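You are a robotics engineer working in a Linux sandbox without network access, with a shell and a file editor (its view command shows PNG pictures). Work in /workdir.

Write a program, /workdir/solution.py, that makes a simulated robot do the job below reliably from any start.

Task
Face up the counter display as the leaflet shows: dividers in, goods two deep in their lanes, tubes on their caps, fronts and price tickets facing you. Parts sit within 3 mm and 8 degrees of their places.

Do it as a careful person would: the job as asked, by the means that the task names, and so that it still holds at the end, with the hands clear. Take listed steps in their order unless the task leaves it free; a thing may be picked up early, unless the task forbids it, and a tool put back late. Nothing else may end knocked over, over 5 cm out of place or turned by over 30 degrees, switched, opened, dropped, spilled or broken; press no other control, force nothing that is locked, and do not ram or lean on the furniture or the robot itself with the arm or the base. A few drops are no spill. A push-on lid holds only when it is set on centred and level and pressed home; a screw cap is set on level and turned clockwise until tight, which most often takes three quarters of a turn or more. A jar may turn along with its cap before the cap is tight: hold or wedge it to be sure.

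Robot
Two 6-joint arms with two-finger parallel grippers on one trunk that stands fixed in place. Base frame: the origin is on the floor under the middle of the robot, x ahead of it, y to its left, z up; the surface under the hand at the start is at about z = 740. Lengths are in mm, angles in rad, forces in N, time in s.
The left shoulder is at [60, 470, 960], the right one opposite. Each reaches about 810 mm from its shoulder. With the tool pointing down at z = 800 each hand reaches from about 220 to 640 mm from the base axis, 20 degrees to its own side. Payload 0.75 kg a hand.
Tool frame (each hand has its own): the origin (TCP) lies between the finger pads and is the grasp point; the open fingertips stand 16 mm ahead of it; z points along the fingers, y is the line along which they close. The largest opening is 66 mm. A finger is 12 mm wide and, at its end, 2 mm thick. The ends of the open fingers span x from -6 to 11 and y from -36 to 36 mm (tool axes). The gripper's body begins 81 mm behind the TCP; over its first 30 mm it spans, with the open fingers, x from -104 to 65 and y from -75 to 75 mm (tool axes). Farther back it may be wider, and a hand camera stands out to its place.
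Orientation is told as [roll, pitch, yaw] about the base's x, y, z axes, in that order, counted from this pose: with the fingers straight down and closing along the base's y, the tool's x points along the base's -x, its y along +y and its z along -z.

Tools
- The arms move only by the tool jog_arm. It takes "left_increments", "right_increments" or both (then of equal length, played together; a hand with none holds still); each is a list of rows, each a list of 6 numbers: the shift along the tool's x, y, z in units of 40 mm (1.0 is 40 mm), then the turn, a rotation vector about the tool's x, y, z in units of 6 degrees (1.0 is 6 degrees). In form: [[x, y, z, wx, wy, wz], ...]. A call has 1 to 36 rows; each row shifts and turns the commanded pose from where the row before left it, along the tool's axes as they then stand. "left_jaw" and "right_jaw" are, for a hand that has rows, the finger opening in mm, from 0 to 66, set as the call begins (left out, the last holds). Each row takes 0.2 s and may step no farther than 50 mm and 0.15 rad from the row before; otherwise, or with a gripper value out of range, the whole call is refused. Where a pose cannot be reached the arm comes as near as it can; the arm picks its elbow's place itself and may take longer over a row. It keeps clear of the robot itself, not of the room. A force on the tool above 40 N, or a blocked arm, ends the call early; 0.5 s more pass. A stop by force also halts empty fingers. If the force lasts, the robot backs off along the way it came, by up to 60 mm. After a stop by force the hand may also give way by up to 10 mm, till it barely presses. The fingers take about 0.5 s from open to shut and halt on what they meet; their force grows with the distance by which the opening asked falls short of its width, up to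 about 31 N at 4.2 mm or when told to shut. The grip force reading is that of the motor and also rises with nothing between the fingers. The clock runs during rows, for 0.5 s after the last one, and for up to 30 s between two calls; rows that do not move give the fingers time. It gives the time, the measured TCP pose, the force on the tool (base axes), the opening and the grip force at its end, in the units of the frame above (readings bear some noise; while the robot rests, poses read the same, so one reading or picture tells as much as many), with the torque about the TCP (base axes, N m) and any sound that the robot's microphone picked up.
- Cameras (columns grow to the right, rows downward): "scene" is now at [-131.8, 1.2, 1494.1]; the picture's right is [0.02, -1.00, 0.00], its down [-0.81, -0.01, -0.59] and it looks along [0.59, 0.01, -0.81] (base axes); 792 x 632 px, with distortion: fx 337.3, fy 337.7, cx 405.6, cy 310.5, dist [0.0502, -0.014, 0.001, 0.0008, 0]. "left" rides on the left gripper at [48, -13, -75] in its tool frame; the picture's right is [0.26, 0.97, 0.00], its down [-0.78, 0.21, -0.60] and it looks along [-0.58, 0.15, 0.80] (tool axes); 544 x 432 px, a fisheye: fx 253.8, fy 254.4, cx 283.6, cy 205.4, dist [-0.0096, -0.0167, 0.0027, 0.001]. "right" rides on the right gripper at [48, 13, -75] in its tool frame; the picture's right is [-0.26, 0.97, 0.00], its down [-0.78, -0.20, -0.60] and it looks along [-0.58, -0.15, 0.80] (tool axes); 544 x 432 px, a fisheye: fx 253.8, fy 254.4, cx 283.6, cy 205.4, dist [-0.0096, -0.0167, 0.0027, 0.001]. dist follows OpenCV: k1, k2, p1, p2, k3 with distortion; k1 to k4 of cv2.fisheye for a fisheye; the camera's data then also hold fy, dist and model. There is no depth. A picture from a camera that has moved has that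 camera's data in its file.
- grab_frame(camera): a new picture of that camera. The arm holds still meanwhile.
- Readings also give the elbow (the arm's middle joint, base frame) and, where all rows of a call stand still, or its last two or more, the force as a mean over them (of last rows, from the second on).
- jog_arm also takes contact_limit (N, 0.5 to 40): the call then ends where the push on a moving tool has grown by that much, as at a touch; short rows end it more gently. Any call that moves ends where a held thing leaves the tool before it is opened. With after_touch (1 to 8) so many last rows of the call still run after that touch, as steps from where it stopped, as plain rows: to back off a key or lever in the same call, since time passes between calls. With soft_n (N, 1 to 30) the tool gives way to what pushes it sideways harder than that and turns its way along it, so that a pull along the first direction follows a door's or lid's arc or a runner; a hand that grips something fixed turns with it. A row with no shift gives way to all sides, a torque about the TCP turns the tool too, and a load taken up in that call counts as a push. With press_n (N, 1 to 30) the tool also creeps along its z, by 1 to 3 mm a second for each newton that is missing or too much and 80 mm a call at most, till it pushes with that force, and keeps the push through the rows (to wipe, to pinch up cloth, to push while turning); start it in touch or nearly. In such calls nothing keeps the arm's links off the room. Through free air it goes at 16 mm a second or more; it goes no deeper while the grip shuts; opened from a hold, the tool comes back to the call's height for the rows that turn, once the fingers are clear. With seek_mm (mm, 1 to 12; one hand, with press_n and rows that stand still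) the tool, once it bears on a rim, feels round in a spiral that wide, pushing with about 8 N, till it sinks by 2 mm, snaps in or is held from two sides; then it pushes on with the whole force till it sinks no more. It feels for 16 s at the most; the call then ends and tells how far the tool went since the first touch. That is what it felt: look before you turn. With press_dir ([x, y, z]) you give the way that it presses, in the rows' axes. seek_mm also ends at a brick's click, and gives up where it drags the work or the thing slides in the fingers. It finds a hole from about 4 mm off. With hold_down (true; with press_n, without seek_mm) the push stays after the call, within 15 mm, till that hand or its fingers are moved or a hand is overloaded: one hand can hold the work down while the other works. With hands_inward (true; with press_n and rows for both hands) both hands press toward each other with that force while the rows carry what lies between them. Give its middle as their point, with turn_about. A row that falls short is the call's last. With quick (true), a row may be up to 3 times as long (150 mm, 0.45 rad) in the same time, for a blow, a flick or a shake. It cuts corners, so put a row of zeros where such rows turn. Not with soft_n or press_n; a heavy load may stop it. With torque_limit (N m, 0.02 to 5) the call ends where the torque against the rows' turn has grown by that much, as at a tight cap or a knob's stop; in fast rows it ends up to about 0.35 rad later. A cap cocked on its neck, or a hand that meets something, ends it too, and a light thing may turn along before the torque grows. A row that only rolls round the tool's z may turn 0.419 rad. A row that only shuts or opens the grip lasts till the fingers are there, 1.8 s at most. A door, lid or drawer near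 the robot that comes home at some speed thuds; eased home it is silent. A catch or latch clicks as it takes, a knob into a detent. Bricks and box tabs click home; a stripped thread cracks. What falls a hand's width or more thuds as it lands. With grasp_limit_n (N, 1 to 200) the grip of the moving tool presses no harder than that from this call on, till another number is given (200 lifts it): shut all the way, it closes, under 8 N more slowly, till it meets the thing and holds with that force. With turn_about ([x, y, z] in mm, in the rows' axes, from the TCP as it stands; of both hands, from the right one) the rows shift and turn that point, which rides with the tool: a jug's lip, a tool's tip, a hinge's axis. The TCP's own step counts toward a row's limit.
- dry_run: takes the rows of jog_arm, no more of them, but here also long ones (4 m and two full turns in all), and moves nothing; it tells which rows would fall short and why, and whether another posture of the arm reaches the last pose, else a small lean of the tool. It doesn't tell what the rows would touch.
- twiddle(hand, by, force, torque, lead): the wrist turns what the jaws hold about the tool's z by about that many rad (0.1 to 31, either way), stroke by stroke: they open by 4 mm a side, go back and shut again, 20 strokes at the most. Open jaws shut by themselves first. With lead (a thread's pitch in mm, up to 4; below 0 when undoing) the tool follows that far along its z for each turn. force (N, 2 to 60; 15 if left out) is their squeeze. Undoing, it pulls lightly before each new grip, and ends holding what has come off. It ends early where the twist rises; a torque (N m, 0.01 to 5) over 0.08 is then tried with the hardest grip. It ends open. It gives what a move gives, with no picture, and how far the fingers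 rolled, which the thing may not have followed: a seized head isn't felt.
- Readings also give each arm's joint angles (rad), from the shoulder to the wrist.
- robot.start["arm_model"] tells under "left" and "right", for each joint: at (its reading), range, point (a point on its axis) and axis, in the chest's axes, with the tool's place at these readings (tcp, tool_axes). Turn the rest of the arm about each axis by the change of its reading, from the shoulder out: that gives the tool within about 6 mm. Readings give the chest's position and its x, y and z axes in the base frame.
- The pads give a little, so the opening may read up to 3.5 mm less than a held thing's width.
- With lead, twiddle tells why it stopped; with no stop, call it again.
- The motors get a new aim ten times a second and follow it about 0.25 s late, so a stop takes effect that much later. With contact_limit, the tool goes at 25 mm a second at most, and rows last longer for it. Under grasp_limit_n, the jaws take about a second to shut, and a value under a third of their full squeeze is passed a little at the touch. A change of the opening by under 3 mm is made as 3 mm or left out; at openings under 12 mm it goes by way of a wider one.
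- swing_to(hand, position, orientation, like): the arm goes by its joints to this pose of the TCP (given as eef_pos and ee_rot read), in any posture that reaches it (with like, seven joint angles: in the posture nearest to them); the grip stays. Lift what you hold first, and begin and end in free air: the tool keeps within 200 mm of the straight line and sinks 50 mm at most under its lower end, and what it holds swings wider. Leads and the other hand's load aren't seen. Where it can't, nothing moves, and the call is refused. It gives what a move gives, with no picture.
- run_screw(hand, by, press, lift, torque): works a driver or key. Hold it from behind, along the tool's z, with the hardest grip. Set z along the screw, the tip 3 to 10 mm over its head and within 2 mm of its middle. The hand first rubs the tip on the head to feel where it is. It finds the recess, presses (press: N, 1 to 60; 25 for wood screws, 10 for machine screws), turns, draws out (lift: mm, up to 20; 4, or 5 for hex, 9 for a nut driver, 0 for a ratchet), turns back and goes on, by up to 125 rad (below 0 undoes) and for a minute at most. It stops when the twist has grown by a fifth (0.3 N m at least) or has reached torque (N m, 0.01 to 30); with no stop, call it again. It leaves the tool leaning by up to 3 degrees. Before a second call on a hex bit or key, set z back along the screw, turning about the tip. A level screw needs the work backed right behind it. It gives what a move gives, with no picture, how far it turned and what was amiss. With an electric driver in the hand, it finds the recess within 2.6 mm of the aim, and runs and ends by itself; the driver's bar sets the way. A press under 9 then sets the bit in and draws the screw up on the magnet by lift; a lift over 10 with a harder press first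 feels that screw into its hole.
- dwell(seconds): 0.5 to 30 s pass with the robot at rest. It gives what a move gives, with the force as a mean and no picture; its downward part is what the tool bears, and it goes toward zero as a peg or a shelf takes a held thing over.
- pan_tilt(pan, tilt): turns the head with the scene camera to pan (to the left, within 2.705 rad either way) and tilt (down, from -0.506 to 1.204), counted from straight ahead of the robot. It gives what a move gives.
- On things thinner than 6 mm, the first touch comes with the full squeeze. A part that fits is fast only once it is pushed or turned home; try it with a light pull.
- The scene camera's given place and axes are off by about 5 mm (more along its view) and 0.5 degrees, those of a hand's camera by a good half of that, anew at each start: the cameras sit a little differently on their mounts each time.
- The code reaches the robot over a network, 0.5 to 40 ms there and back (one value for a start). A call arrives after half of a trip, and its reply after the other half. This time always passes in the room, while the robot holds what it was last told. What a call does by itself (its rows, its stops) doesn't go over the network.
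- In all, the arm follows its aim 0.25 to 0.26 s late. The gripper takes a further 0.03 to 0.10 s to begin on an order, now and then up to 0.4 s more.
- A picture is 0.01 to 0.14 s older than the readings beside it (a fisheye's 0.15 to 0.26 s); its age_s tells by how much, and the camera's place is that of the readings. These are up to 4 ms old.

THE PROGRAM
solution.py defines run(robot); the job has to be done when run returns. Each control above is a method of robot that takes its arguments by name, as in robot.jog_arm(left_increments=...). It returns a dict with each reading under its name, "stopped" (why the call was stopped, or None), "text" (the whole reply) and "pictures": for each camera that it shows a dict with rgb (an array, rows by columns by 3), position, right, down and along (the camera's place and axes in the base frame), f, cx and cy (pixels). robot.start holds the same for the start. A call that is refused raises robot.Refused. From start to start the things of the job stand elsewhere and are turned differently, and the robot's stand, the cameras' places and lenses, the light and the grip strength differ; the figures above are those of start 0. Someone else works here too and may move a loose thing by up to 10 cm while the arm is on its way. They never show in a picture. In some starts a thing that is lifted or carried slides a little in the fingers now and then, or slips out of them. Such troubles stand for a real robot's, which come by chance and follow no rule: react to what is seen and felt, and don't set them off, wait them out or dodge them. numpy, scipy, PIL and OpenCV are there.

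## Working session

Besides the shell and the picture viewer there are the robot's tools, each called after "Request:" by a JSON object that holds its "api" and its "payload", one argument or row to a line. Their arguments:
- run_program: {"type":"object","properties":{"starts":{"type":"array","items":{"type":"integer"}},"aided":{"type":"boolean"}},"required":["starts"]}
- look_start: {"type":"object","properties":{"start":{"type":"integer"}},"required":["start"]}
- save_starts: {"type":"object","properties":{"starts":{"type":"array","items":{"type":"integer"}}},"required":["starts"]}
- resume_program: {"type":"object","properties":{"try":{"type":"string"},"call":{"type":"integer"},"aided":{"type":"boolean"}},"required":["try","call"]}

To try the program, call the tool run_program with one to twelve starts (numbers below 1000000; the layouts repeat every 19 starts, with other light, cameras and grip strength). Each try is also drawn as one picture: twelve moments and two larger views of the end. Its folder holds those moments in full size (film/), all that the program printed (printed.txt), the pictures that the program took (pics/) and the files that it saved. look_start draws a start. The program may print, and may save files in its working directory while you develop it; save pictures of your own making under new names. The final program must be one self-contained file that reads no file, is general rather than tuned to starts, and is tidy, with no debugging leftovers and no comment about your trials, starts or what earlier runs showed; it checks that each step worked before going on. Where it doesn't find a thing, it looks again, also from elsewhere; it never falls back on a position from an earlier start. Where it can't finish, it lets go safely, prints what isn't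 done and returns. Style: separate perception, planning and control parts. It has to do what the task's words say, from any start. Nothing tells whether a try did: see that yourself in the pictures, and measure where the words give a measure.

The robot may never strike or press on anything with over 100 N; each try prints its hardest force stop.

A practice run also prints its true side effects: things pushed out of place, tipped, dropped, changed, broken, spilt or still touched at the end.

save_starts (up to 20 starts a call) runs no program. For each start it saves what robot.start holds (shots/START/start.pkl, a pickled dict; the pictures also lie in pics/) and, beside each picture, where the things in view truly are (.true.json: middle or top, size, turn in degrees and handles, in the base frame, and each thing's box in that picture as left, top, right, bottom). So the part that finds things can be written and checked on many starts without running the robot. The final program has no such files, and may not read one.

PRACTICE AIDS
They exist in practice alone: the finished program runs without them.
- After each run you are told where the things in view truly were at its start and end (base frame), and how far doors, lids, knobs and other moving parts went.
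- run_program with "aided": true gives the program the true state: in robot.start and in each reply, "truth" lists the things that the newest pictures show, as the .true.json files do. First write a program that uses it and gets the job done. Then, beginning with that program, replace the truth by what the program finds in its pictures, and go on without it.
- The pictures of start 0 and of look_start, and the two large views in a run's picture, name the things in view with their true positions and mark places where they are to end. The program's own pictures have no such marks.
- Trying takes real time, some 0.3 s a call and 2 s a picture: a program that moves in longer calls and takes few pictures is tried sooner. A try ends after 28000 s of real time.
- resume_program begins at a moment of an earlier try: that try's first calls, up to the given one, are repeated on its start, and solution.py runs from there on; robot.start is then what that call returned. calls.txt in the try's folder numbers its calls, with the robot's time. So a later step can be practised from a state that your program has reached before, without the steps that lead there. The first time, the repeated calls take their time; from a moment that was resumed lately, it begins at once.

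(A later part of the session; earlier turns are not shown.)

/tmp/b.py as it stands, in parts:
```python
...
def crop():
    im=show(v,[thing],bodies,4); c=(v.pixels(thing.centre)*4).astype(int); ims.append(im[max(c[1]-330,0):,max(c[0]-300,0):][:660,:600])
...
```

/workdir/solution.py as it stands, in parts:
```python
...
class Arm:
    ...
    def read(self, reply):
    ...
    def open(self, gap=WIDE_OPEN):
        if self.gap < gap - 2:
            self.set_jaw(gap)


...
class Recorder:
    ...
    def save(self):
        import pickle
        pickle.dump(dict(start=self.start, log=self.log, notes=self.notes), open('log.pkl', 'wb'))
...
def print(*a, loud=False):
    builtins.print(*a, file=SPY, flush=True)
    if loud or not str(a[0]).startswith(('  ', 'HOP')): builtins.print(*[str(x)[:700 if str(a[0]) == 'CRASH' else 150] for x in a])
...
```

```bash
cd /workdir && cat src/*.py > solution.py && cp solution.py old/solution_042_clean.py && cp -r src old/src_042 && python -c "
import ast,re
s=open('solution.py').read(); t=ast.parse(s)
names=[n.name for n in ast.walk(t) if isinstance(n,(ast.FunctionDef,ast.ClassDef))]+[x.id for n in t.body if isinstance(n,ast.Assign) for g in n.targets for x in ast.walk(g) if isinstance(x,ast.Name)]
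print('unused:',[n for n in set(names) if len(re.findall(r'\b'+n+r'\b',s))<2 and not n.startswith('__')])
print('longest',max(map(len,s.splitlines())),'lines',s.count(chr(10)))
import solution"; grep -nE "truth|open\(|print\(|start [0-9]|TODO" solution.py; head -32 solution.py; free -m
```

```text
unused: []
longest 147 lines 2914
2365:    def open(self, gap=WIDE_OPEN):
2423:                other.open()
2463:                    arm.open()
2628:        arm.open(self.gap)
2859:            print(f"Trying anew, for {trouble}.")
2904:        print("Not done: " + "; ".join(faults) + "." if faults else "The display is faced up.")
2913:            print(f"Giving up, for {trouble}.")
"""Face up the counter display: dividers, back row, front row, price tickets.

Parts of this file: geometry, models, perception, planning, control, the job.
Lengths are in mm, angles in rad; poses are 4 x 4 matrices in the base frame.
"""
import itertools
from collections import defaultdict
from contextlib import suppress
from dataclasses import dataclass, replace
from functools import cached_property, lru_cache, partial

import cv2
import numpy as np
from scipy.sparse.csgraph import dijkstra
from scipy.spatial import ConvexHull
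from scipy.spatial.transform import Rotation

# ======================================================================
# Geometry
# ======================================================================

DEG = np.pi / 180
UP = np.array([0.0, 0.0, 1.0])
TCP = np.zeros(3)
TOOL_DOWN = np.diag([-1.0, 1.0, -1.0])


def pose(rotation=None, position=(0, 0, 0)):
    rotation = np.eye(3) if rotation is None else rotation
    out = np.zeros(np.broadcast_shapes(np.shape(rotation)[:-2], np.shape(position)[:-1]) + (4, 4))
    out[..., :3, :3], out[..., :3, 3], out[..., 3, 3] = rotation, position, 1
    return out
               total        used        free      shared  buff/cache   available
Mem:            3984         452        3076          13         751        3532
Swap:              0           0           0
```

```bash
cd /workdir; ls; cmp solution.py old/solution_042_clean.py && echo same; wc solution.py; free -m
```

```text
dev
old
pics
runs
shots
solution.py
src
start0
v
same
  2914  17504 147145 solution.py
               total        used        free      shared  buff/cache   available
Mem:            3984         406        3157          13         716        3577
Swap:              0           0           0
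```

Request:
{"api": "run_program", "payload": {
  "starts": [110,111,112,113,114,115,116,117,118,119]
}}

```text
start 110: the program ran to its end; ended at 3133 s after 1480 calls; force stops 0; side effects: none; picture: runs/042_start110/film.png
truly, at the start (base frame, mm): lane divider middle [290.0, 235.0, 767.0], turned 151.0 degrees; lane divider middle [285.0, -36.0, 767.0], turned 151.0 degrees; lane divider middle [407.0, 74.0, 767.0], turned 6.0 degrees; orange tube middle [610.0, 348.0, 835.0], turned -36.0 degrees; orange tube middle [640.0, -167.0, 835.0], turned 59.0 degrees; orange price ticket middle [358.0, -28.0, 770.0], turned -90.0 degrees; navy tube middle [370.0, -192.0, 840.0], turned 68.0 degrees; navy tube middle [608.0, 478.0, 840.0], turned 30.0 degrees; blue price ticket middle [358.0, 142.0, 770.0], turned -90.0 degrees; white tube middle [444.0, 414.0, 825.0], turned -75.0 degrees; white tube middle [638.0, -2.0, 825.0], turned 75.0 degrees; white price ticket middle [358.0, 227.0, 770.0], turned -90.0 degrees; green serum box middle [352.0, -297.0, 807.0], turned 145.0 degrees; green serum box middle [420.0, 512.0, 807.0], turned -89.0 degrees; green price ticket middle [358.0, 57.0, 770.0], turned -90.0 degrees
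truly, at the end (base frame, mm): lane divider middle [526.0, 180.0, 787.0], turned 90.0 degrees; lane divider middle [526.0, 100.0, 787.0], turned -90.0 degrees; lane divider middle [526.0, 19.0, 787.0], turned 90.0 degrees; orange tube middle [551.0, 219.0, 865.0], turned -90.0 degrees; orange tube middle [494.0, 219.0, 865.0], turned -89.0 degrees; orange price ticket middle [440.0, 220.0, 784.0], turned -90.0 degrees; navy tube middle [493.0, 140.0, 870.0], turned -90.0 degrees; navy tube middle [551.0, 140.0, 870.0], turned -90.0 degrees; blue price ticket middle [440.0, 139.0, 784.0], turned -90.0 degrees; white tube middle [550.0, 60.0, 855.0], turned -89.0 degrees; white tube middle [494.0, 60.0, 855.0], turned -90.0 degrees; white price ticket middle [440.0, 60.0, 784.0], turned -90.0 degrees; green serum box middle [551.0, -21.0, 837.0], turned -90.0 degrees; green serum box middle [494.0, -19.0, 837.0], turned -90.0 degrees; green price ticket middle [440.0, -21.0, 784.0], turned -90.0 degrees
Trying anew, for something has been moved.
Trying anew, for something has been moved.
Trying anew, for something has been moved.
Trying anew, for the lane divider does not go in.
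The display is faced up.

start 111: the program ran to its end; ended at 2763 s after 1244 calls; force stops 0; side effects: none; picture: runs/042_start111/film.png
truly, at the start (base frame, mm): lane divider middle [298.0, 219.0, 767.0], turned 6.0 degrees; lane divider middle [322.0, -135.0, 767.0], turned 115.0 degrees; lane divider middle [444.0, -175.0, 767.0], turned 133.0 degrees; orange tube middle [314.0, 369.0, 835.0], turned -160.0 degrees; orange tube middle [596.0, -304.0, 835.0], turned 139.0 degrees; orange price ticket middle [358.0, -27.0, 770.0], turned -90.0 degrees; navy tube middle [570.0, -151.0, 840.0], turned 98.0 degrees; navy tube middle [460.0, 425.0, 840.0], turned -9.0 degrees; blue price ticket middle [358.0, 143.0, 770.0], turned -90.0 degrees; white tube middle [680.0, 372.0, 825.0], turned 145.0 degrees; white tube middle [299.0, -284.0, 825.0], turned 45.0 degrees; white price ticket middle [358.0, 228.0, 770.0], turned -90.0 degrees; green serum box middle [394.0, -301.0, 807.0], turned 141.0 degrees; green serum box middle [410.0, 513.0, 807.0], turned 157.0 degrees; green price ticket middle [358.0, 58.0, 770.0], turned -90.0 degrees
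truly, at the end (base frame, mm): lane divider middle [526.0, 180.0, 787.0], turned -90.0 degrees; lane divider middle [525.0, 100.0, 787.0], turned -90.0 degrees; lane divider middle [525.0, 20.0, 787.0], turned -90.0 degrees; orange tube middle [550.0, 219.0, 865.0], turned -90.0 degrees; orange tube middle [494.0, 220.0, 865.0], turned -90.0 degrees; orange price ticket middle [440.0, 219.0, 784.0], turned -90.0 degrees; navy tube middle [495.0, 140.0, 870.0], turned -90.0 degrees; navy tube middle [551.0, 140.0, 870.0], turned -91.0 degrees; blue price ticket middle [440.0, 141.0, 784.0], turned -90.0 degrees; white tube middle [550.0, 60.0, 855.0], turned -90.0 degrees; white tube middle [494.0, 61.0, 855.0], turned -90.0 degrees; white price ticket middle [440.0, 61.0, 784.0], turned -90.0 degrees; green serum box middle [495.0, -19.0, 837.0], turned -90.0 degrees; green serum box middle [551.0, -21.0, 837.0], turned -90.0 degrees; green price ticket middle [440.0, -19.0, 784.0], turned -90.0 degrees
Trying anew, for the right arm finds no free way.
The display is faced up.

start 112: the program ran to its end; ended at 1914 s after 852 calls; force stops 0; side effects: none; picture: runs/042_start112/film.png
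truly, at the start (base frame, mm): lane divider middle [312.0, 258.0, 767.0], turned 19.0 degrees; lane divider middle [430.0, -134.0, 767.0], turned 138.0 degrees; lane divider middle [401.0, 97.0, 767.0], turned -4.0 degrees; orange tube middle [341.0, 373.0, 835.0], turned -106.0 degrees; orange tube middle [529.0, -292.0, 835.0], turned 121.0 degrees; orange price ticket middle [358.0, -28.0, 770.0], turned -90.0 degrees; navy tube middle [683.0, -354.0, 840.0], turned 24.0 degrees; navy tube middle [329.0, 500.0, 840.0], turned -40.0 degrees; blue price ticket middle [358.0, 142.0, 770.0], turned -90.0 degrees; white tube middle [716.0, 352.0, 825.0], turned -56.0 degrees; white tube middle [316.0, -196.0, 825.0], turned 19.0 degrees; white price ticket middle [358.0, 227.0, 770.0], turned -90.0 degrees; green serum box middle [400.0, -285.0, 807.0], turned -122.0 degrees; green serum box middle [504.0, 530.0, 807.0], turned 113.0 degrees; green price ticket middle [358.0, 57.0, 770.0], turned -90.0 degrees
truly, at the end (base frame, mm): lane divider middle [526.0, 181.0, 787.0], turned 90.0 degrees; lane divider middle [526.0, 19.0, 787.0], turned -90.0 degrees; lane divider middle [526.0, 100.0, 787.0], turned -90.0 degrees; orange tube middle [552.0, 220.0, 865.0], turned -88.0 degrees; orange tube middle [494.0, 220.0, 865.0], turned -89.0 degrees; orange price ticket middle [440.0, 219.0, 784.0], turned -90.0 degrees; navy tube middle [494.0, 139.0, 870.0], turned -89.0 degrees; navy tube middle [552.0, 139.0, 870.0], turned -90.0 degrees; blue price ticket middle [440.0, 140.0, 784.0], turned -90.0 degrees; white tube middle [549.0, 60.0, 855.0], turned -90.0 degrees; white tube middle [493.0, 59.0, 855.0], turned -90.0 degrees; white price ticket middle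 [440.0, 60.0, 784.0], turned -90.0 degrees; green serum box middle [552.0, -21.0, 837.0], turned -90.0 degrees; green serum box middle [494.0, -20.0, 837.0], turned -90.0 degrees; green price ticket middle [440.0, -20.0, 784.0], turned -90.0 degrees
Trying anew, for the white tube has moved.
The display is faced up.

start 113: the program ran to its end; ended at 2517 s after 1137 calls; force stops 0; side effects: none; picture: runs/042_start113/film.png
truly, at the start (base frame, mm): lane divider middle [274.0, -5.0, 767.0], turned -168.0 degrees; lane divider middle [284.0, -184.0, 767.0], turned 22.0 degrees; lane divider middle [497.0, -513.0, 767.0], turned -11.0 degrees; orange tube middle [524.0, 86.0, 835.0], turned 6.0 degrees; orange tube middle [340.0, -585.0, 835.0], turned 46.0 degrees; orange price ticket middle [358.0, -277.0, 770.0], turned -90.0 degrees; navy tube middle [541.0, -412.0, 840.0], turned -7.0 degrees; navy tube middle [377.0, 186.0, 840.0], turned 25.0 degrees; blue price ticket middle [358.0, -107.0, 770.0], turned -90.0 degrees; white tube middle [629.0, 65.0, 825.0], turned -135.0 degrees; white tube middle [422.0, -396.0, 825.0], turned -141.0 degrees; white price ticket middle [358.0, -22.0, 770.0], turned -90.0 degrees; green serum box middle [285.0, -397.0, 807.0], turned -105.0 degrees; green serum box middle [352.0, 340.0, 807.0], turned 106.0 degrees; green price ticket middle [358.0, -192.0, 770.0], turned -90.0 degrees
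truly, at the end (base frame, mm): lane divider middle [525.0, -150.0, 787.0], turned 90.0 degrees; lane divider middle [526.0, -69.0, 787.0], turned 90.0 degrees; lane divider middle [526.0, -230.0, 787.0], turned 90.0 degrees; orange tube middle [551.0, -31.0, 865.0], turned -90.0 degrees; orange tube middle [493.0, -29.0, 865.0], turned -89.0 degrees; orange price ticket middle [440.0, -31.0, 784.0], turned -90.0 degrees; navy tube middle [550.0, -109.0, 870.0], turned -91.0 degrees; navy tube middle [494.0, -110.0, 870.0], turned -90.0 degrees; blue price ticket middle [440.0, -111.0, 784.0], turned -90.0 degrees; white tube middle [492.0, -190.0, 855.0], turned -90.0 degrees; white tube middle [550.0, -191.0, 855.0], turned -90.0 degrees; white price ticket middle [440.0, -190.0, 784.0], turned -90.0 degrees; green serum box middle [552.0, -269.0, 837.0], turned -90.0 degrees; green serum box middle [495.0, -269.0, 837.0], turned -90.0 degrees; green price ticket middle [441.0, -271.0, 784.0], turned -90.0 degrees
The display is faced up.

start 114: the program ran to its end; ended at 2356 s after 1068 calls; force stops 0; side effects: none; picture: runs/042_start114/film.png
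truly, at the start (base frame, mm): lane divider middle [340.0, 142.0, 767.0], turned -6.0 degrees; lane divider middle [328.0, -76.0, 767.0], turned 135.0 degrees; lane divider middle [402.0, -354.0, 767.0], turned -23.0 degrees; orange tube middle [466.0, 238.0, 835.0], turned 28.0 degrees; orange tube middle [606.0, -459.0, 835.0], turned -111.0 degrees; orange price ticket middle [408.0, -178.0, 770.0], turned -90.0 degrees; navy tube middle [506.0, -303.0, 840.0], turned -92.0 degrees; navy tube middle [384.0, 434.0, 840.0], turned -134.0 degrees; blue price ticket middle [408.0, -8.0, 770.0], turned -90.0 degrees; white tube middle [346.0, 316.0, 825.0], turned -166.0 degrees; white tube middle [499.0, -456.0, 825.0], turned 97.0 degrees; white price ticket middle [408.0, 77.0, 770.0], turned -90.0 degrees; green serum box middle [591.0, -327.0, 807.0], turned -168.0 degrees; green serum box middle [612.0, 288.0, 807.0], turned 22.0 degrees; green price ticket middle [408.0, -93.0, 770.0], turned -90.0 degrees
truly, at the end (base frame, mm): lane divider middle [576.0, 30.0, 787.0], turned 90.0 degrees; lane divider middle [576.0, -130.0, 787.0], turned -90.0 degrees; lane divider middle [576.0, -50.0, 787.0], turned -90.0 degrees; orange tube middle [601.0, 70.0, 865.0], turned -88.0 degrees; orange tube middle [543.0, 71.0, 865.0], turned -91.0 degrees; orange price ticket middle [490.0, 70.0, 784.0], turned -90.0 degrees; navy tube middle [601.0, -10.0, 870.0], turned -91.0 degrees; navy tube middle [544.0, -10.0, 870.0], turned -90.0 degrees; blue price ticket middle [490.0, -10.0, 784.0], turned -90.0 degrees; white tube middle [544.0, -90.0, 855.0], turned -90.0 degrees; white tube middle [600.0, -89.0, 855.0], turned -91.0 degrees; white price ticket middle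 [490.0, -91.0, 784.0], turned -90.0 degrees; green serum box middle [600.0, -171.0, 837.0], turned -90.0 degrees; green serum box middle [545.0, -170.0, 837.0], turned -90.0 degrees; green price ticket middle [490.0, -169.0, 784.0], turned -90.0 degrees
The display is faced up.

start 115: the program ran to its end; ended at 2562 s after 1160 calls; force stops 0; side effects: none; picture: runs/042_start115/film.png
truly, at the start (base frame, mm): lane divider middle [330.0, 83.0, 767.0], turned 26.0 degrees; lane divider middle [450.0, -35.0, 767.0], turned 174.0 degrees; lane divider middle [346.0, -231.0, 767.0], turned 100.0 degrees; orange tube middle [614.0, 401.0, 835.0], turned 157.0 degrees; orange tube middle [713.0, -161.0, 835.0], turned 104.0 degrees; orange price ticket middle [408.0, -128.0, 770.0], turned -90.0 degrees; navy tube middle [520.0, -288.0, 840.0], turned -144.0 degrees; navy tube middle [447.0, 462.0, 840.0], turned 155.0 degrees; blue price ticket middle [408.0, 42.0, 770.0], turned -90.0 degrees; white tube middle [432.0, 263.0, 825.0], turned -160.0 degrees; white tube middle [337.0, -67.0, 825.0], turned -136.0 degrees; white price ticket middle [408.0, 127.0, 770.0], turned -90.0 degrees; green serum box middle [681.0, -467.0, 807.0], turned 57.0 degrees; green serum box middle [350.0, 395.0, 807.0], turned 176.0 degrees; green price ticket middle [408.0, -43.0, 770.0], turned -90.0 degrees
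truly, at the end (base frame, mm): lane divider middle [576.0, 0.0, 787.0], turned 90.0 degrees; lane divider middle [576.0, 80.0, 787.0], turned -90.0 degrees; lane divider middle [576.0, -80.0, 787.0], turned -90.0 degrees; orange tube middle [600.0, 120.0, 865.0], turned -88.0 degrees; orange tube middle [543.0, 121.0, 865.0], turned -90.0 degrees; orange price ticket middle [490.0, 121.0, 784.0], turned -90.0 degrees; navy tube middle [600.0, 39.0, 870.0], turned -89.0 degrees; navy tube middle [544.0, 40.0, 870.0], turned -90.0 degrees; blue price ticket middle [490.0, 41.0, 784.0], turned -90.0 degrees; white tube middle [545.0, -40.0, 855.0], turned -90.0 degrees; white tube middle [601.0, -40.0, 855.0], turned -90.0 degrees; white price ticket middle [490.0, -40.0, 784.0], turned -90.0 degrees; green serum box middle [545.0, -119.0, 837.0], turned -90.0 degrees; green serum box middle [600.0, -119.0, 837.0], turned -90.0 degrees; green price ticket middle [490.0, -120.0, 784.0], turned -90.0 degrees
The display is faced up.

start 116: the program ran to its end; ended at 2113 s after 933 calls; force stops 0; side effects: none; picture: runs/042_start116/film.png
truly, at the start (base frame, mm): lane divider middle [436.0, 228.0, 767.0], turned -149.0 degrees; lane divider middle [401.0, -83.0, 767.0], turned -160.0 degrees; lane divider middle [307.0, -414.0, 767.0], turned 69.0 degrees; orange tube middle [488.0, 101.0, 835.0], turned -68.0 degrees; orange tube middle [423.0, -591.0, 835.0], turned 34.0 degrees; orange price ticket middle [358.0, -278.0, 770.0], turned -90.0 degrees; navy tube middle [586.0, -344.0, 840.0], turned -131.0 degrees; navy tube middle [311.0, 129.0, 840.0], turned -23.0 degrees; blue price ticket middle [358.0, -108.0, 770.0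], turned -90.0 degrees; white tube middle [413.0, 346.0, 825.0], turned 69.0 degrees; white tube middle [551.0, -432.0, 825.0], turned -8.0 degrees; white price ticket middle [358.0, -23.0, 770.0], turned -90.0 degrees; green serum box middle [465.0, -403.0, 807.0], turned -104.0 degrees; green serum box middle [671.0, 195.0, 807.0], turned -48.0 degrees; green price ticket middle [358.0, -193.0, 770.0], turned -90.0 degrees
truly, at the end (base frame, mm): lane divider middle [525.0, -70.0, 787.0], turned 90.0 degrees; lane divider middle [525.0, -150.0, 787.0], turned 90.0 degrees; lane divider middle [526.0, -230.0, 787.0], turned 90.0 degrees; orange tube middle [551.0, -30.0, 865.0], turned -91.0 degrees; orange tube middle [494.0, -31.0, 865.0], turned -90.0 degrees; orange price ticket middle [440.0, -30.0, 784.0], turned -90.0 degrees; navy tube middle [493.0, -109.0, 870.0], turned -90.0 degrees; navy tube middle [550.0, -110.0, 870.0], turned -91.0 degrees; blue price ticket middle [440.0, -110.0, 784.0], turned -90.0 degrees; white tube middle [549.0, -190.0, 855.0], turned -90.0 degrees; white tube middle [494.0, -191.0, 855.0], turned -90.0 degrees; white price ticket middle [440.0, -191.0, 784.0], turned -90.0 degrees; green serum box middle [551.0, -270.0, 837.0], turned -90.0 degrees; green serum box middle [495.0, -269.0, 837.0], turned -90.0 degrees; green price ticket middle [440.0, -269.0, 784.0], turned -90.0 degrees
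The display is faced up.

start 117: the program ran to its end; ended at 1891 s after 811 calls; force stops 0; side effects: none; picture: runs/042_start117/film.png
truly, at the start (base frame, mm): lane divider middle [300.0, 331.0, 767.0], turned 133.0 degrees; lane divider middle [398.0, 132.0, 767.0], turned 0.0 degrees; lane divider middle [327.0, -159.0, 767.0], turned 15.0 degrees; orange tube middle [289.0, 432.0, 835.0], turned -45.0 degrees; orange tube middle [661.0, -116.0, 835.0], turned 108.0 degrees; orange price ticket middle [358.0, -28.0, 770.0], turned -90.0 degrees; navy tube middle [546.0, -304.0, 840.0], turned 123.0 degrees; navy tube middle [402.0, 321.0, 840.0], turned -87.0 degrees; blue price ticket middle [358.0, 142.0, 770.0], turned -90.0 degrees; white tube middle [637.0, 301.0, 825.0], turned 97.0 degrees; white tube middle [365.0, -421.0, 825.0], turned -25.0 degrees; white price ticket middle [358.0, 227.0, 770.0], turned -90.0 degrees; green serum box middle [426.0, -256.0, 807.0], turned -117.0 degrees; green serum box middle [451.0, 503.0, 807.0], turned -103.0 degrees; green price ticket middle [358.0, 57.0, 770.0], turned -90.0 degrees
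truly, at the end (base frame, mm): lane divider middle [525.0, 181.0, 787.0], turned 90.0 degrees; lane divider middle [526.0, 100.0, 787.0], turned -90.0 degrees; lane divider middle [525.0, 20.0, 787.0], turned 90.0 degrees; orange tube middle [550.0, 218.0, 865.0], turned -91.0 degrees; orange tube middle [494.0, 219.0, 865.0], turned -90.0 degrees; orange price ticket middle [440.0, 221.0, 784.0], turned -90.0 degrees; navy tube middle [552.0, 139.0, 870.0], turned -90.0 degrees; navy tube middle [494.0, 139.0, 870.0], turned -90.0 degrees; blue price ticket middle [440.0, 141.0, 784.0], turned -90.0 degrees; white tube middle [493.0, 60.0, 855.0], turned -90.0 degrees; white tube middle [550.0, 60.0, 855.0], turned -89.0 degrees; white price ticket middle [440.0, 60.0, 784.0], turned -90.0 degrees; green serum box middle [551.0, -19.0, 837.0], turned -90.0 degrees; green serum box middle [495.0, -20.0, 837.0], turned -90.0 degrees; green price ticket middle [440.0, -21.0, 784.0], turned -90.0 degrees
The display is faced up.

start 118: the program ran to its end; ended at 2357 s after 1053 calls; force stops 0; side effects: none; picture: runs/042_start118/film.png
truly, at the start (base frame, mm): lane divider middle [276.0, 94.0, 767.0], turned 12.0 degrees; lane divider middle [403.0, 158.0, 767.0], turned -19.0 degrees; lane divider middle [306.0, -191.0, 767.0], turned -63.0 degrees; orange tube middle [405.0, 484.0, 835.0], turned -67.0 degrees; orange tube middle [473.0, -146.0, 835.0], turned 2.0 degrees; orange price ticket middle [358.0, -27.0, 770.0], turned -90.0 degrees; navy tube middle [594.0, -163.0, 840.0], turned -84.0 degrees; navy tube middle [402.0, 347.0, 840.0], turned 76.0 degrees; blue price ticket middle [358.0, 143.0, 770.0], turned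 -90.0 degrees; white tube middle [548.0, 372.0, 825.0], turned -27.0 degrees; white tube middle [625.0, 0.0, 825.0], turned 143.0 degrees; white price ticket middle [358.0, 228.0, 770.0], turned -90.0 degrees; green serum box middle [378.0, -294.0, 807.0], turned -90.0 degrees; green serum box middle [390.0, 609.0, 807.0], turned 43.0 degrees; green price ticket middle [358.0, 58.0, 770.0], turned -90.0 degrees
truly, at the end (base frame, mm): lane divider middle [526.0, 180.0, 787.0], turned -90.0 degrees; lane divider middle [526.0, 100.0, 787.0], turned 90.0 degrees; lane divider middle [526.0, 20.0, 787.0], turned 90.0 degrees; orange tube middle [550.0, 220.0, 865.0], turned -91.0 degrees; orange tube middle [493.0, 220.0, 865.0], turned -90.0 degrees; orange price ticket middle [440.0, 221.0, 784.0], turned -90.0 degrees; navy tube middle [494.0, 140.0, 870.0], turned -90.0 degrees; navy tube middle [550.0, 140.0, 870.0], turned -90.0 degrees; blue price ticket middle [440.0, 139.0, 784.0], turned -90.0 degrees; white tube middle [551.0, 61.0, 855.0], turned -89.0 degrees; white tube middle [494.0, 61.0, 855.0], turned -90.0 degrees; white price ticket middle [440.0, 61.0, 784.0], turned -90.0 degrees; green serum box middle [551.0, -19.0, 837.0], turned -91.0 degrees; green serum box middle [495.0, -20.0, 837.0], turned -90.0 degrees; green price ticket middle [440.0, -20.0, 784.0], turned -90.0 degrees
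The display is faced up.

start 119: the program ran to its end; ended at 2063 s after 903 calls; force stops 0; side effects: none; picture: runs/042_start119/film.png
truly, at the start (base frame, mm): lane divider middle [351.0, 35.0, 767.0], turned -171.0 degrees; lane divider middle [344.0, -185.0, 767.0], turned -136.0 degrees; lane divider middle [368.0, -503.0, 767.0], turned 27.0 degrees; orange tube middle [413.0, 144.0, 835.0], turned 36.0 degrees; orange tube middle [687.0, -306.0, 835.0], turned -177.0 degrees; orange price ticket middle [408.0, -278.0, 770.0], turned -90.0 degrees; navy tube middle [643.0, -427.0, 840.0], turned 64.0 degrees; navy tube middle [491.0, 245.0, 840.0], turned 29.0 degrees; blue price ticket middle [408.0, -108.0, 770.0], turned -90.0 degrees; white tube middle [633.0, 128.0, 825.0], turned 42.0 degrees; white tube middle [524.0, -562.0, 825.0], turned 122.0 degrees; white price ticket middle [408.0, -23.0, 770.0], turned -90.0 degrees; green serum box middle [473.0, -438.0, 807.0], turned 119.0 degrees; green serum box middle [506.0, 337.0, 807.0], turned -129.0 degrees; green price ticket middle [408.0, -193.0, 770.0], turned -90.0 degrees
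truly, at the end (base frame, mm): lane divider middle [576.0, -69.0, 787.0], turned 90.0 degrees; lane divider middle [575.0, -230.0, 787.0], turned -90.0 degrees; lane divider middle [575.0, -150.0, 787.0], turned 90.0 degrees; orange tube middle [602.0, -30.0, 865.0], turned -90.0 degrees; orange tube middle [544.0, -30.0, 865.0], turned -90.0 degrees; orange price ticket middle [490.0, -30.0, 784.0], turned -90.0 degrees; navy tube middle [544.0, -109.0, 870.0], turned -91.0 degrees; navy tube middle [601.0, -110.0, 870.0], turned -90.0 degrees; blue price ticket middle [490.0, -110.0, 784.0], turned -90.0 degrees; white tube middle [543.0, -190.0, 855.0], turned -91.0 degrees; white tube middle [600.0, -190.0, 855.0], turned -89.0 degrees; white price ticket middle [490.0, -190.0, 784.0], turned -90.0 degrees; green serum box middle [601.0, -271.0, 837.0], turned -90.0 degrees; green serum box middle [545.0, -269.0, 837.0], turned -90.0 degrees; green price ticket middle [490.0, -270.0, 784.0], turned -90.0 degrees
The display is faced up.
```

```bash
cd /workdir; cmp solution.py old/solution_042_clean.py && echo same; ls runs/042_start110; for s in 110 111 112 113 114 115 116 117 118 119; do echo "== $s"; cat runs/042_start$s/printed.txt | cut -c1-200; done
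cat > /tmp/judge.py <<'E'
import math
# start: (x0, blue ticket y, dividers, orange, navy, white, box, tickets(o,b,w,g))
D={
110:(358,142,[(526,180),(526,100),(526,19)],[(551,219),(494,219)],[(493,140),(551,140)],[(550,60),(494,60)],[(551,-21),(494,-19)],[(440,220),(440,139),(440,60),(440,-21)]),
111:(358,143,[(526,180),(525,100),(525,20)],[(550,219),(494,220)],[(495,140),(551,140)],[(550,60),(494,61)],[(495,-19),(551,-21)],[(440,219),(440,141),(440,61),(440,-19)]),
112:(358,142,[(526,181),(526,19),(526,100)],[(552,220),(494,220)],[(494,139),(552,139)],[(549,60),(493,59)],[(552,-21),(494,-20)],[(440,219),(440,140),(440,60),(440,-20)]),
113:(358,-107,[(525,-150),(526,-69),(526,-230)],[(551,-31),(493,-29)],[(550,-109),(494,-110)],[(492,-190),(550,-191)],[(552,-269),(495,-269)],[(440,-31),(440,-111),(440,-190),(441,-271)]),
114:(408,-8,[(576,30),(576,-130),(576,-50)],[(601,70),(543,71)],[(601,-10),(544,-10)],[(544,-90),(600,-89)],[(600,-171),(545,-170)],[(490,70),(490,-10),(490,-91),(490,-169)]),
115:(408,42,[(576,0),(576,80),(576,-80)],[(600,120),(543,121)],[(600,39),(544,40)],[(545,-40),(601,-40)],[(545,-119),(600,-119)],[(490,121),(490,41),(490,-40),(490,-120)]),
116:(358,-108,[(525,-70),(525,-150),(526,-230)],[(551,-30),(494,-31)],[(493,-109),(550,-110)],[(549,-190),(494,-191)],[(551,-270),(495,-269)],[(440,-30),(440,-110),(440,-191),(440,-269)]),
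117:(358,142,[(525,181),(526,100),(525,20)],[(550,218),(494,219)],[(552,139),(494,139)],[(493,60),(550,60)],[(551,-19),(495,-20)],[(440,221),(440,141),(440,60),(440,-21)]),
118:(358,143,[(526,180),(526,100),(526,20)],[(550,220),(493,220)],[(494,140),(550,140)],[(551,61),(494,61)],[(551,-19),(495,-20)],[(440,221),(440,139),(440,61),(440,-20)]),
119:(408,-108,[(576,-69),(575,-230),(575,-150)],[(602,-30),(544,-30)],[(544,-109),(601,-110)],[(543,-190),(600,-190)],[(601,-271),(545,-269)],[(490,-30),(490,-110),(490,-190),(490,-270)]),
}
for s,(x0,by,dv,o,n,w,b,t) in D.items():
    y0=by-42.5; dx=x0-358; e=[]
    for p in dv: e.append(min(math.dist(p,(526+dx,y0+k)) for k in (80,0,-80)))
    for ps,k,xs in ((o,120,(493.4,550.3)),(n,40,(493.4,550.3)),(w,-40,(493.4,550.3)),(b,-120,(494.8,551.7))):
        for p in ps: e.append(min(math.dist(p,(x+dx,y0+k)) for x in xs))
    for p,k in zip(t,(120,40,-40,-120)): e.append(math.dist(p,(439.5+dx,y0+k)))
    print(s,'worst %.1f mm'%max(e))
E
python3 /tmp/judge.py
```

```text
same
calls.txt
film
film.png
pics
printed.txt
solution.py
== 110
Trying anew, for something has been moved.
Trying anew, for something has been moved.
Trying anew, for something has been moved.
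Trying anew, for the lane divider does not go in.
The display is faced up.
== 111
Trying anew, for the right arm finds no free way.
The display is faced up.
== 112
Trying anew, for the white tube has moved.
The display is faced up.
== 113
The display is faced up.
== 114
The display is faced up.
== 115
The display is faced up.
== 116
The display is faced up.
== 117
The display is faced up.
== 118
The display is faced up.
== 119
The display is faced up.
110 worst 1.7 mm
111 worst 1.7 mm
112 worst 1.8 mm
113 worst 2.1 mm
114 worst 1.8 mm
115 worst 2.3 mm
116 worst 1.6 mm
117 worst 1.8 mm
118 worst 1.6 mm
119 worst 1.8 mm
```

View /workdir/runs/042_start110/film.png

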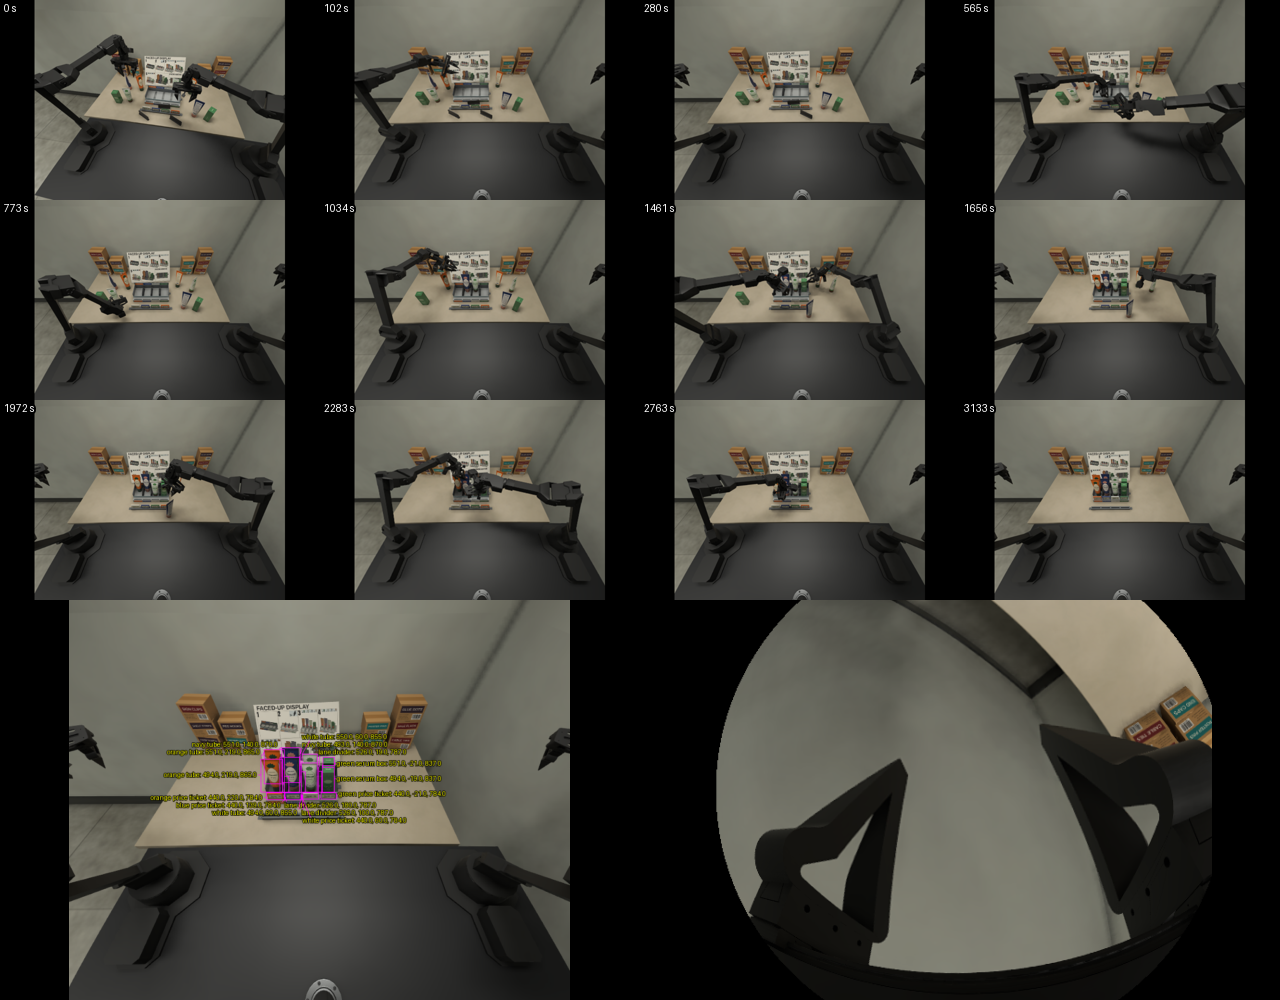

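```bash
cd /workdir; ls runs/042_start110/film; python3 - <<'E'
from PIL import Image, ImageDraw
import glob
tiles=[]
for s in range(110,120):
    fs=sorted(glob.glob(f'runs/042_start{s}/pics/*scene*.png'), key=lambda p:int(''.join(c for c in p.split('/')[-1].split('_')[0] if c.isdigit())))
    im=Image.open(fs[-1]).convert('RGB'); print(s,fs[-1],im.size)
    w,h=im.size
    t=im.crop((w//2-130,130,w//2+130,400)).resize((390,405),Image.LANCZOS)
    ImageDraw.Draw(t).text((4,4),str(s),fill=(255,255,0)); tiles.append(t)
M=Image.new('RGB',(390*4,405*3))
for i,t in enumerate(tiles): M.paste(t,(390*(i%4),405*(i//4)))
M.save('v/end042.png')
E
grep -h -i -E "slip|left the tool|thud|leaves" runs/042_start11*/calls.txt | head; head -3 runs/042_start110/calls.txt | cut -c1-250; grep -n "does not go in\|something has been moved\|has moved" solution.py
```

```text
00_0s.png
01_102s.png
02_280s.png
03_565s.png
04_773s.png
05_1034s.png
06_1461s.png
07_1656s.png
08_1972s.png
09_2283s.png
10_2763s.png
11_3133s.png
110 runs/042_start110/pics/1486_scene.png (792, 632)
111 runs/042_start111/pics/1259_scene.png (792, 632)
112 runs/042_start112/pics/863_scene.png (792, 632)
113 runs/042_start113/pics/1149_scene.png (792, 632)
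114 runs/042_start114/pics/1075_scene.png (792, 632)
115 runs/042_start115/pics/1159_scene.png (792, 632)
116 runs/042_start116/pics/946_scene.png (792, 632)
117 runs/042_start117/pics/818_scene.png (792, 632)
118 runs/042_start118/pics/1063_scene.png (792, 632)
119 runs/042_start119/pics/918_scene.png (792, 632)
1 0.9 s swing_to
2 4.6 s jog_arm
3 5.4 s swing_to
1258:        """Forget the passing errors as far as the arm has moved since its last picture."""
2612:            raise Trouble(f"the {self.thing.kind.name} has moved")
2614:            raise Trouble("something has been moved")
2726:        raise Trouble(f"the {thing.kind.name} does not go in")
```

View /workdir/v/end042.png

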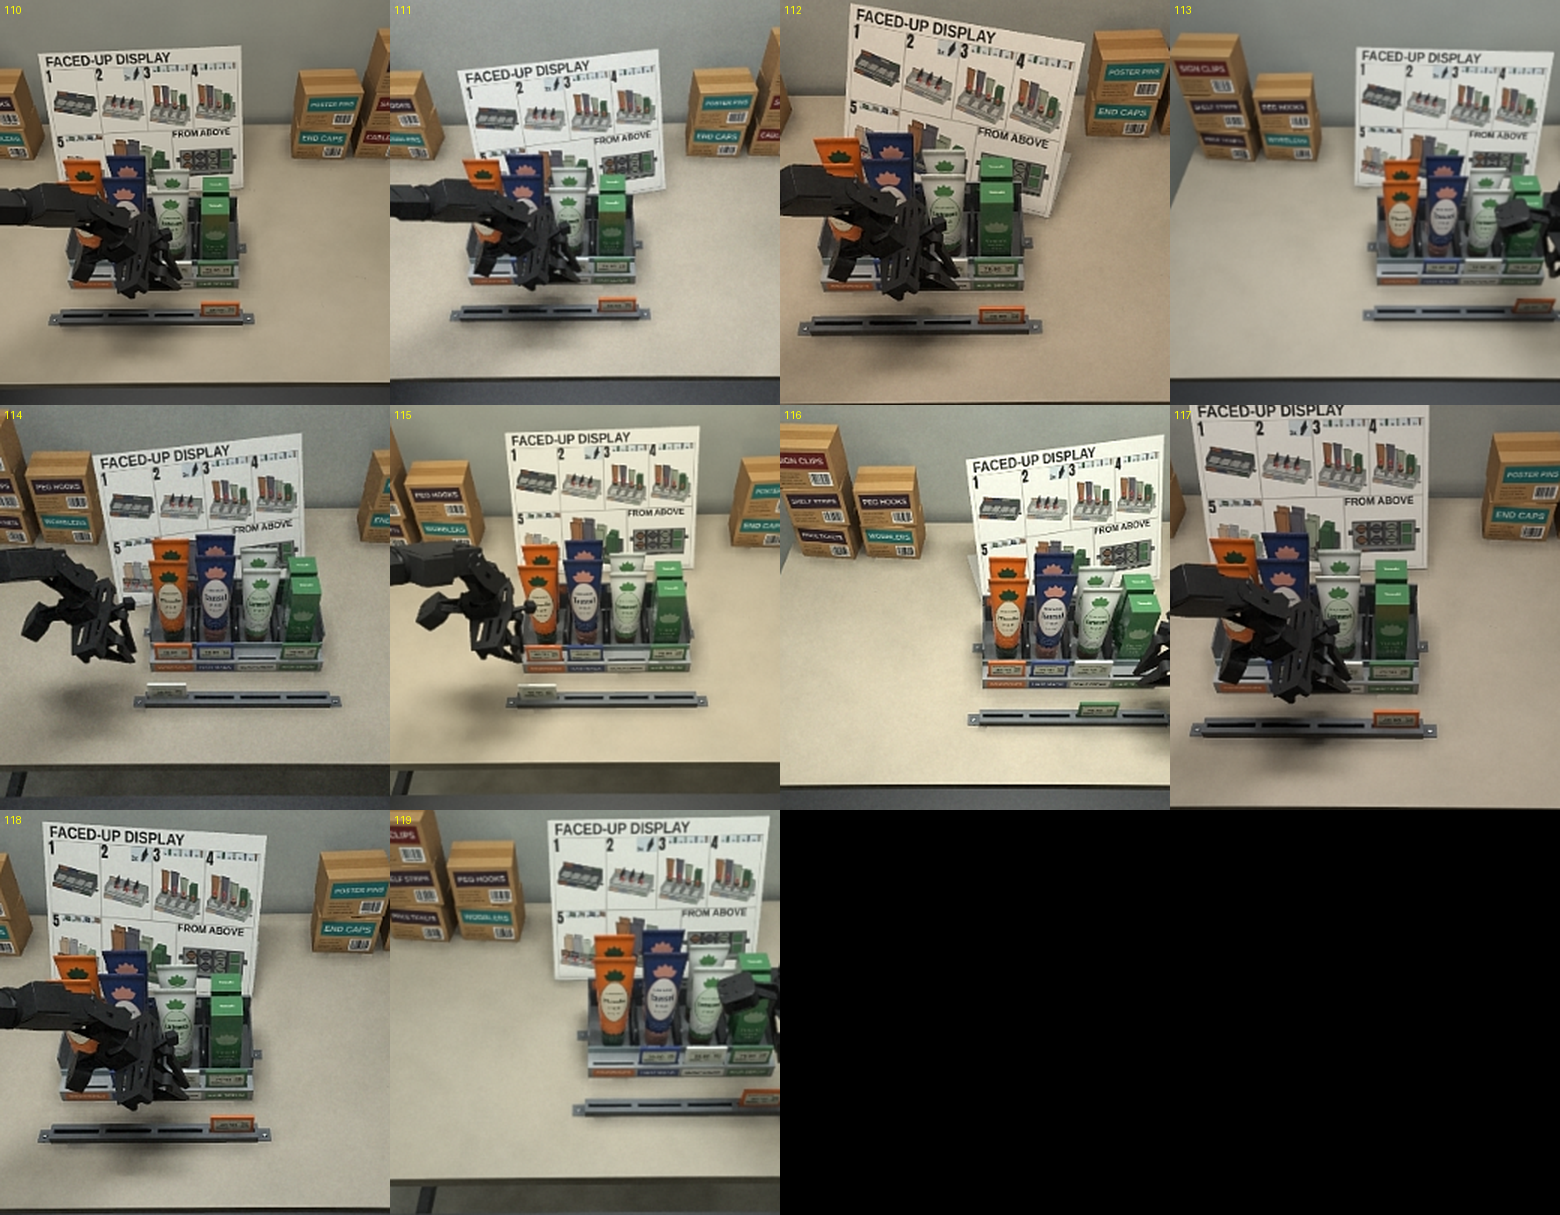

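```bash
cd /workdir; python3 - <<'E'
from PIL import Image, ImageDraw
import glob
tiles=[]
for s in range(110,120):
    f=sorted(glob.glob(f'runs/042_start{s}/film/*.png'))[-1]
    im=Image.open(f).convert('RGB'); print(s,f,im.size)
    w,h=im.size
    t=im.crop((int(w*.33),int(h*.2),int(w*.72),int(h*.64))).resize((390,351),Image.LANCZOS)
    ImageDraw.Draw(t).text((4,4),str(s),fill=(255,255,0)); tiles.append(t)
M=Image.new('RGB',(390*4,351*3))
for i,t in enumerate(tiles): M.paste(t,(390*(i%4),351*(i//4)))
M.save('v/end042b.png')
E
sed -n 2600,2616p solution.py; sed -n 2700,2728p solution.py; cmp solution.py runs/042_start110/solution.py && echo "identical to the run"
```

```text
110 runs/042_start110/film/11_3133s.png (640, 400)
111 runs/042_start111/film/11_2763s.png (640, 400)
112 runs/042_start112/film/11_1914s.png (640, 400)
113 runs/042_start113/film/11_2517s.png (640, 400)
114 runs/042_start114/film/11_2356s.png (640, 400)
115 runs/042_start115/film/11_2562s.png (640, 400)
116 runs/042_start116/film/11_2113s.png (640, 400)
117 runs/042_start117/film/11_1891s.png (640, 400)
118 runs/042_start118/film/11_2357s.png (640, 400)
119 runs/042_start119/film/11_2063s.png (640, 400)
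        thing = self.thing
        self.rig.look(self.arm.sense, suspect=thing if self.watcher is thing.carrier is None else None)
        if self.watcher:
            if thing.carrier:
                self.scene.belief.loosen(thing, 0.7 * freedom(thing))
            self.rig.look(self.watcher, suspect=thing, only=True)

    def confirm(self):
        """Look whether the thing still stands where the hop begins, and nothing has come into the way or gone astray."""
        self.look()
        moved = difference(self.thing.pose, self.visit.pose)
        if self.thing.missing or np.linalg.norm(moved[:3]) > 8 or np.linalg.norm(moved[3:]) > 0.17:
            raise Trouble(f"the {self.thing.kind.name} has moved")
        if any(thing.missing and not missing for thing, missing in zip(self.scene.things, self.missing)):
            raise Trouble("something has been moved")
        line = self.arm.model.line(self.arm.q, self.grasp_pose())
        if line is None or self.rig.mover(self.arm, but=[self.thing]).clearance(line).min() < 1:
        """Stand the thing on its goal. With no one watching, the first touch tells how far it has slid in the fingers."""
        arm, thing = self.arm, self.thing
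        self.descend(HOVER)
        if not (exactly and self.watcher):
            self.touch_down()
            thing.local = inverse(arm.pose) @ shifted(thing.pose, -min(self.height(), MOST_SLIDE) * UP)
        for _ in range(3 * exactly):
            self.hover(0)
            self.touch_down()
            if np.linalg.norm(thing.pose[:2, 3] - self.goal.pose[:2, 3]) < 1.2:
                break
        if exactly and self.height() > MOST_SLIDE / 2:
            raise Trouble(f"the {thing.kind.name} comes to rest too high")

    def insert(self, depth):
        """Lower the thing so deep into a groove or slot, with both its ends."""
        arm, thing = self.arm, self.thing
        for _ in range(5):
            self.descend(depth + HOVER)
            self.hover(depth)
            arm.lower(self.height() - depth + 3, self.foot)
            arm.slide(self.goal.pose @ pose(None, -2.5 * UP) @ inverse(thing.local), step=2.5)
            self.look()
            if self.most_height() < depth * (0.5 if self.watcher else 0.7):
                return
            arm.lower(self.height() - depth - HOVER - max(self.pressure(), 0) - 3, self.foot)
        raise Trouble(f"the {thing.kind.name} does not go in")

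    def put(self, place, height):
identical to the run
```

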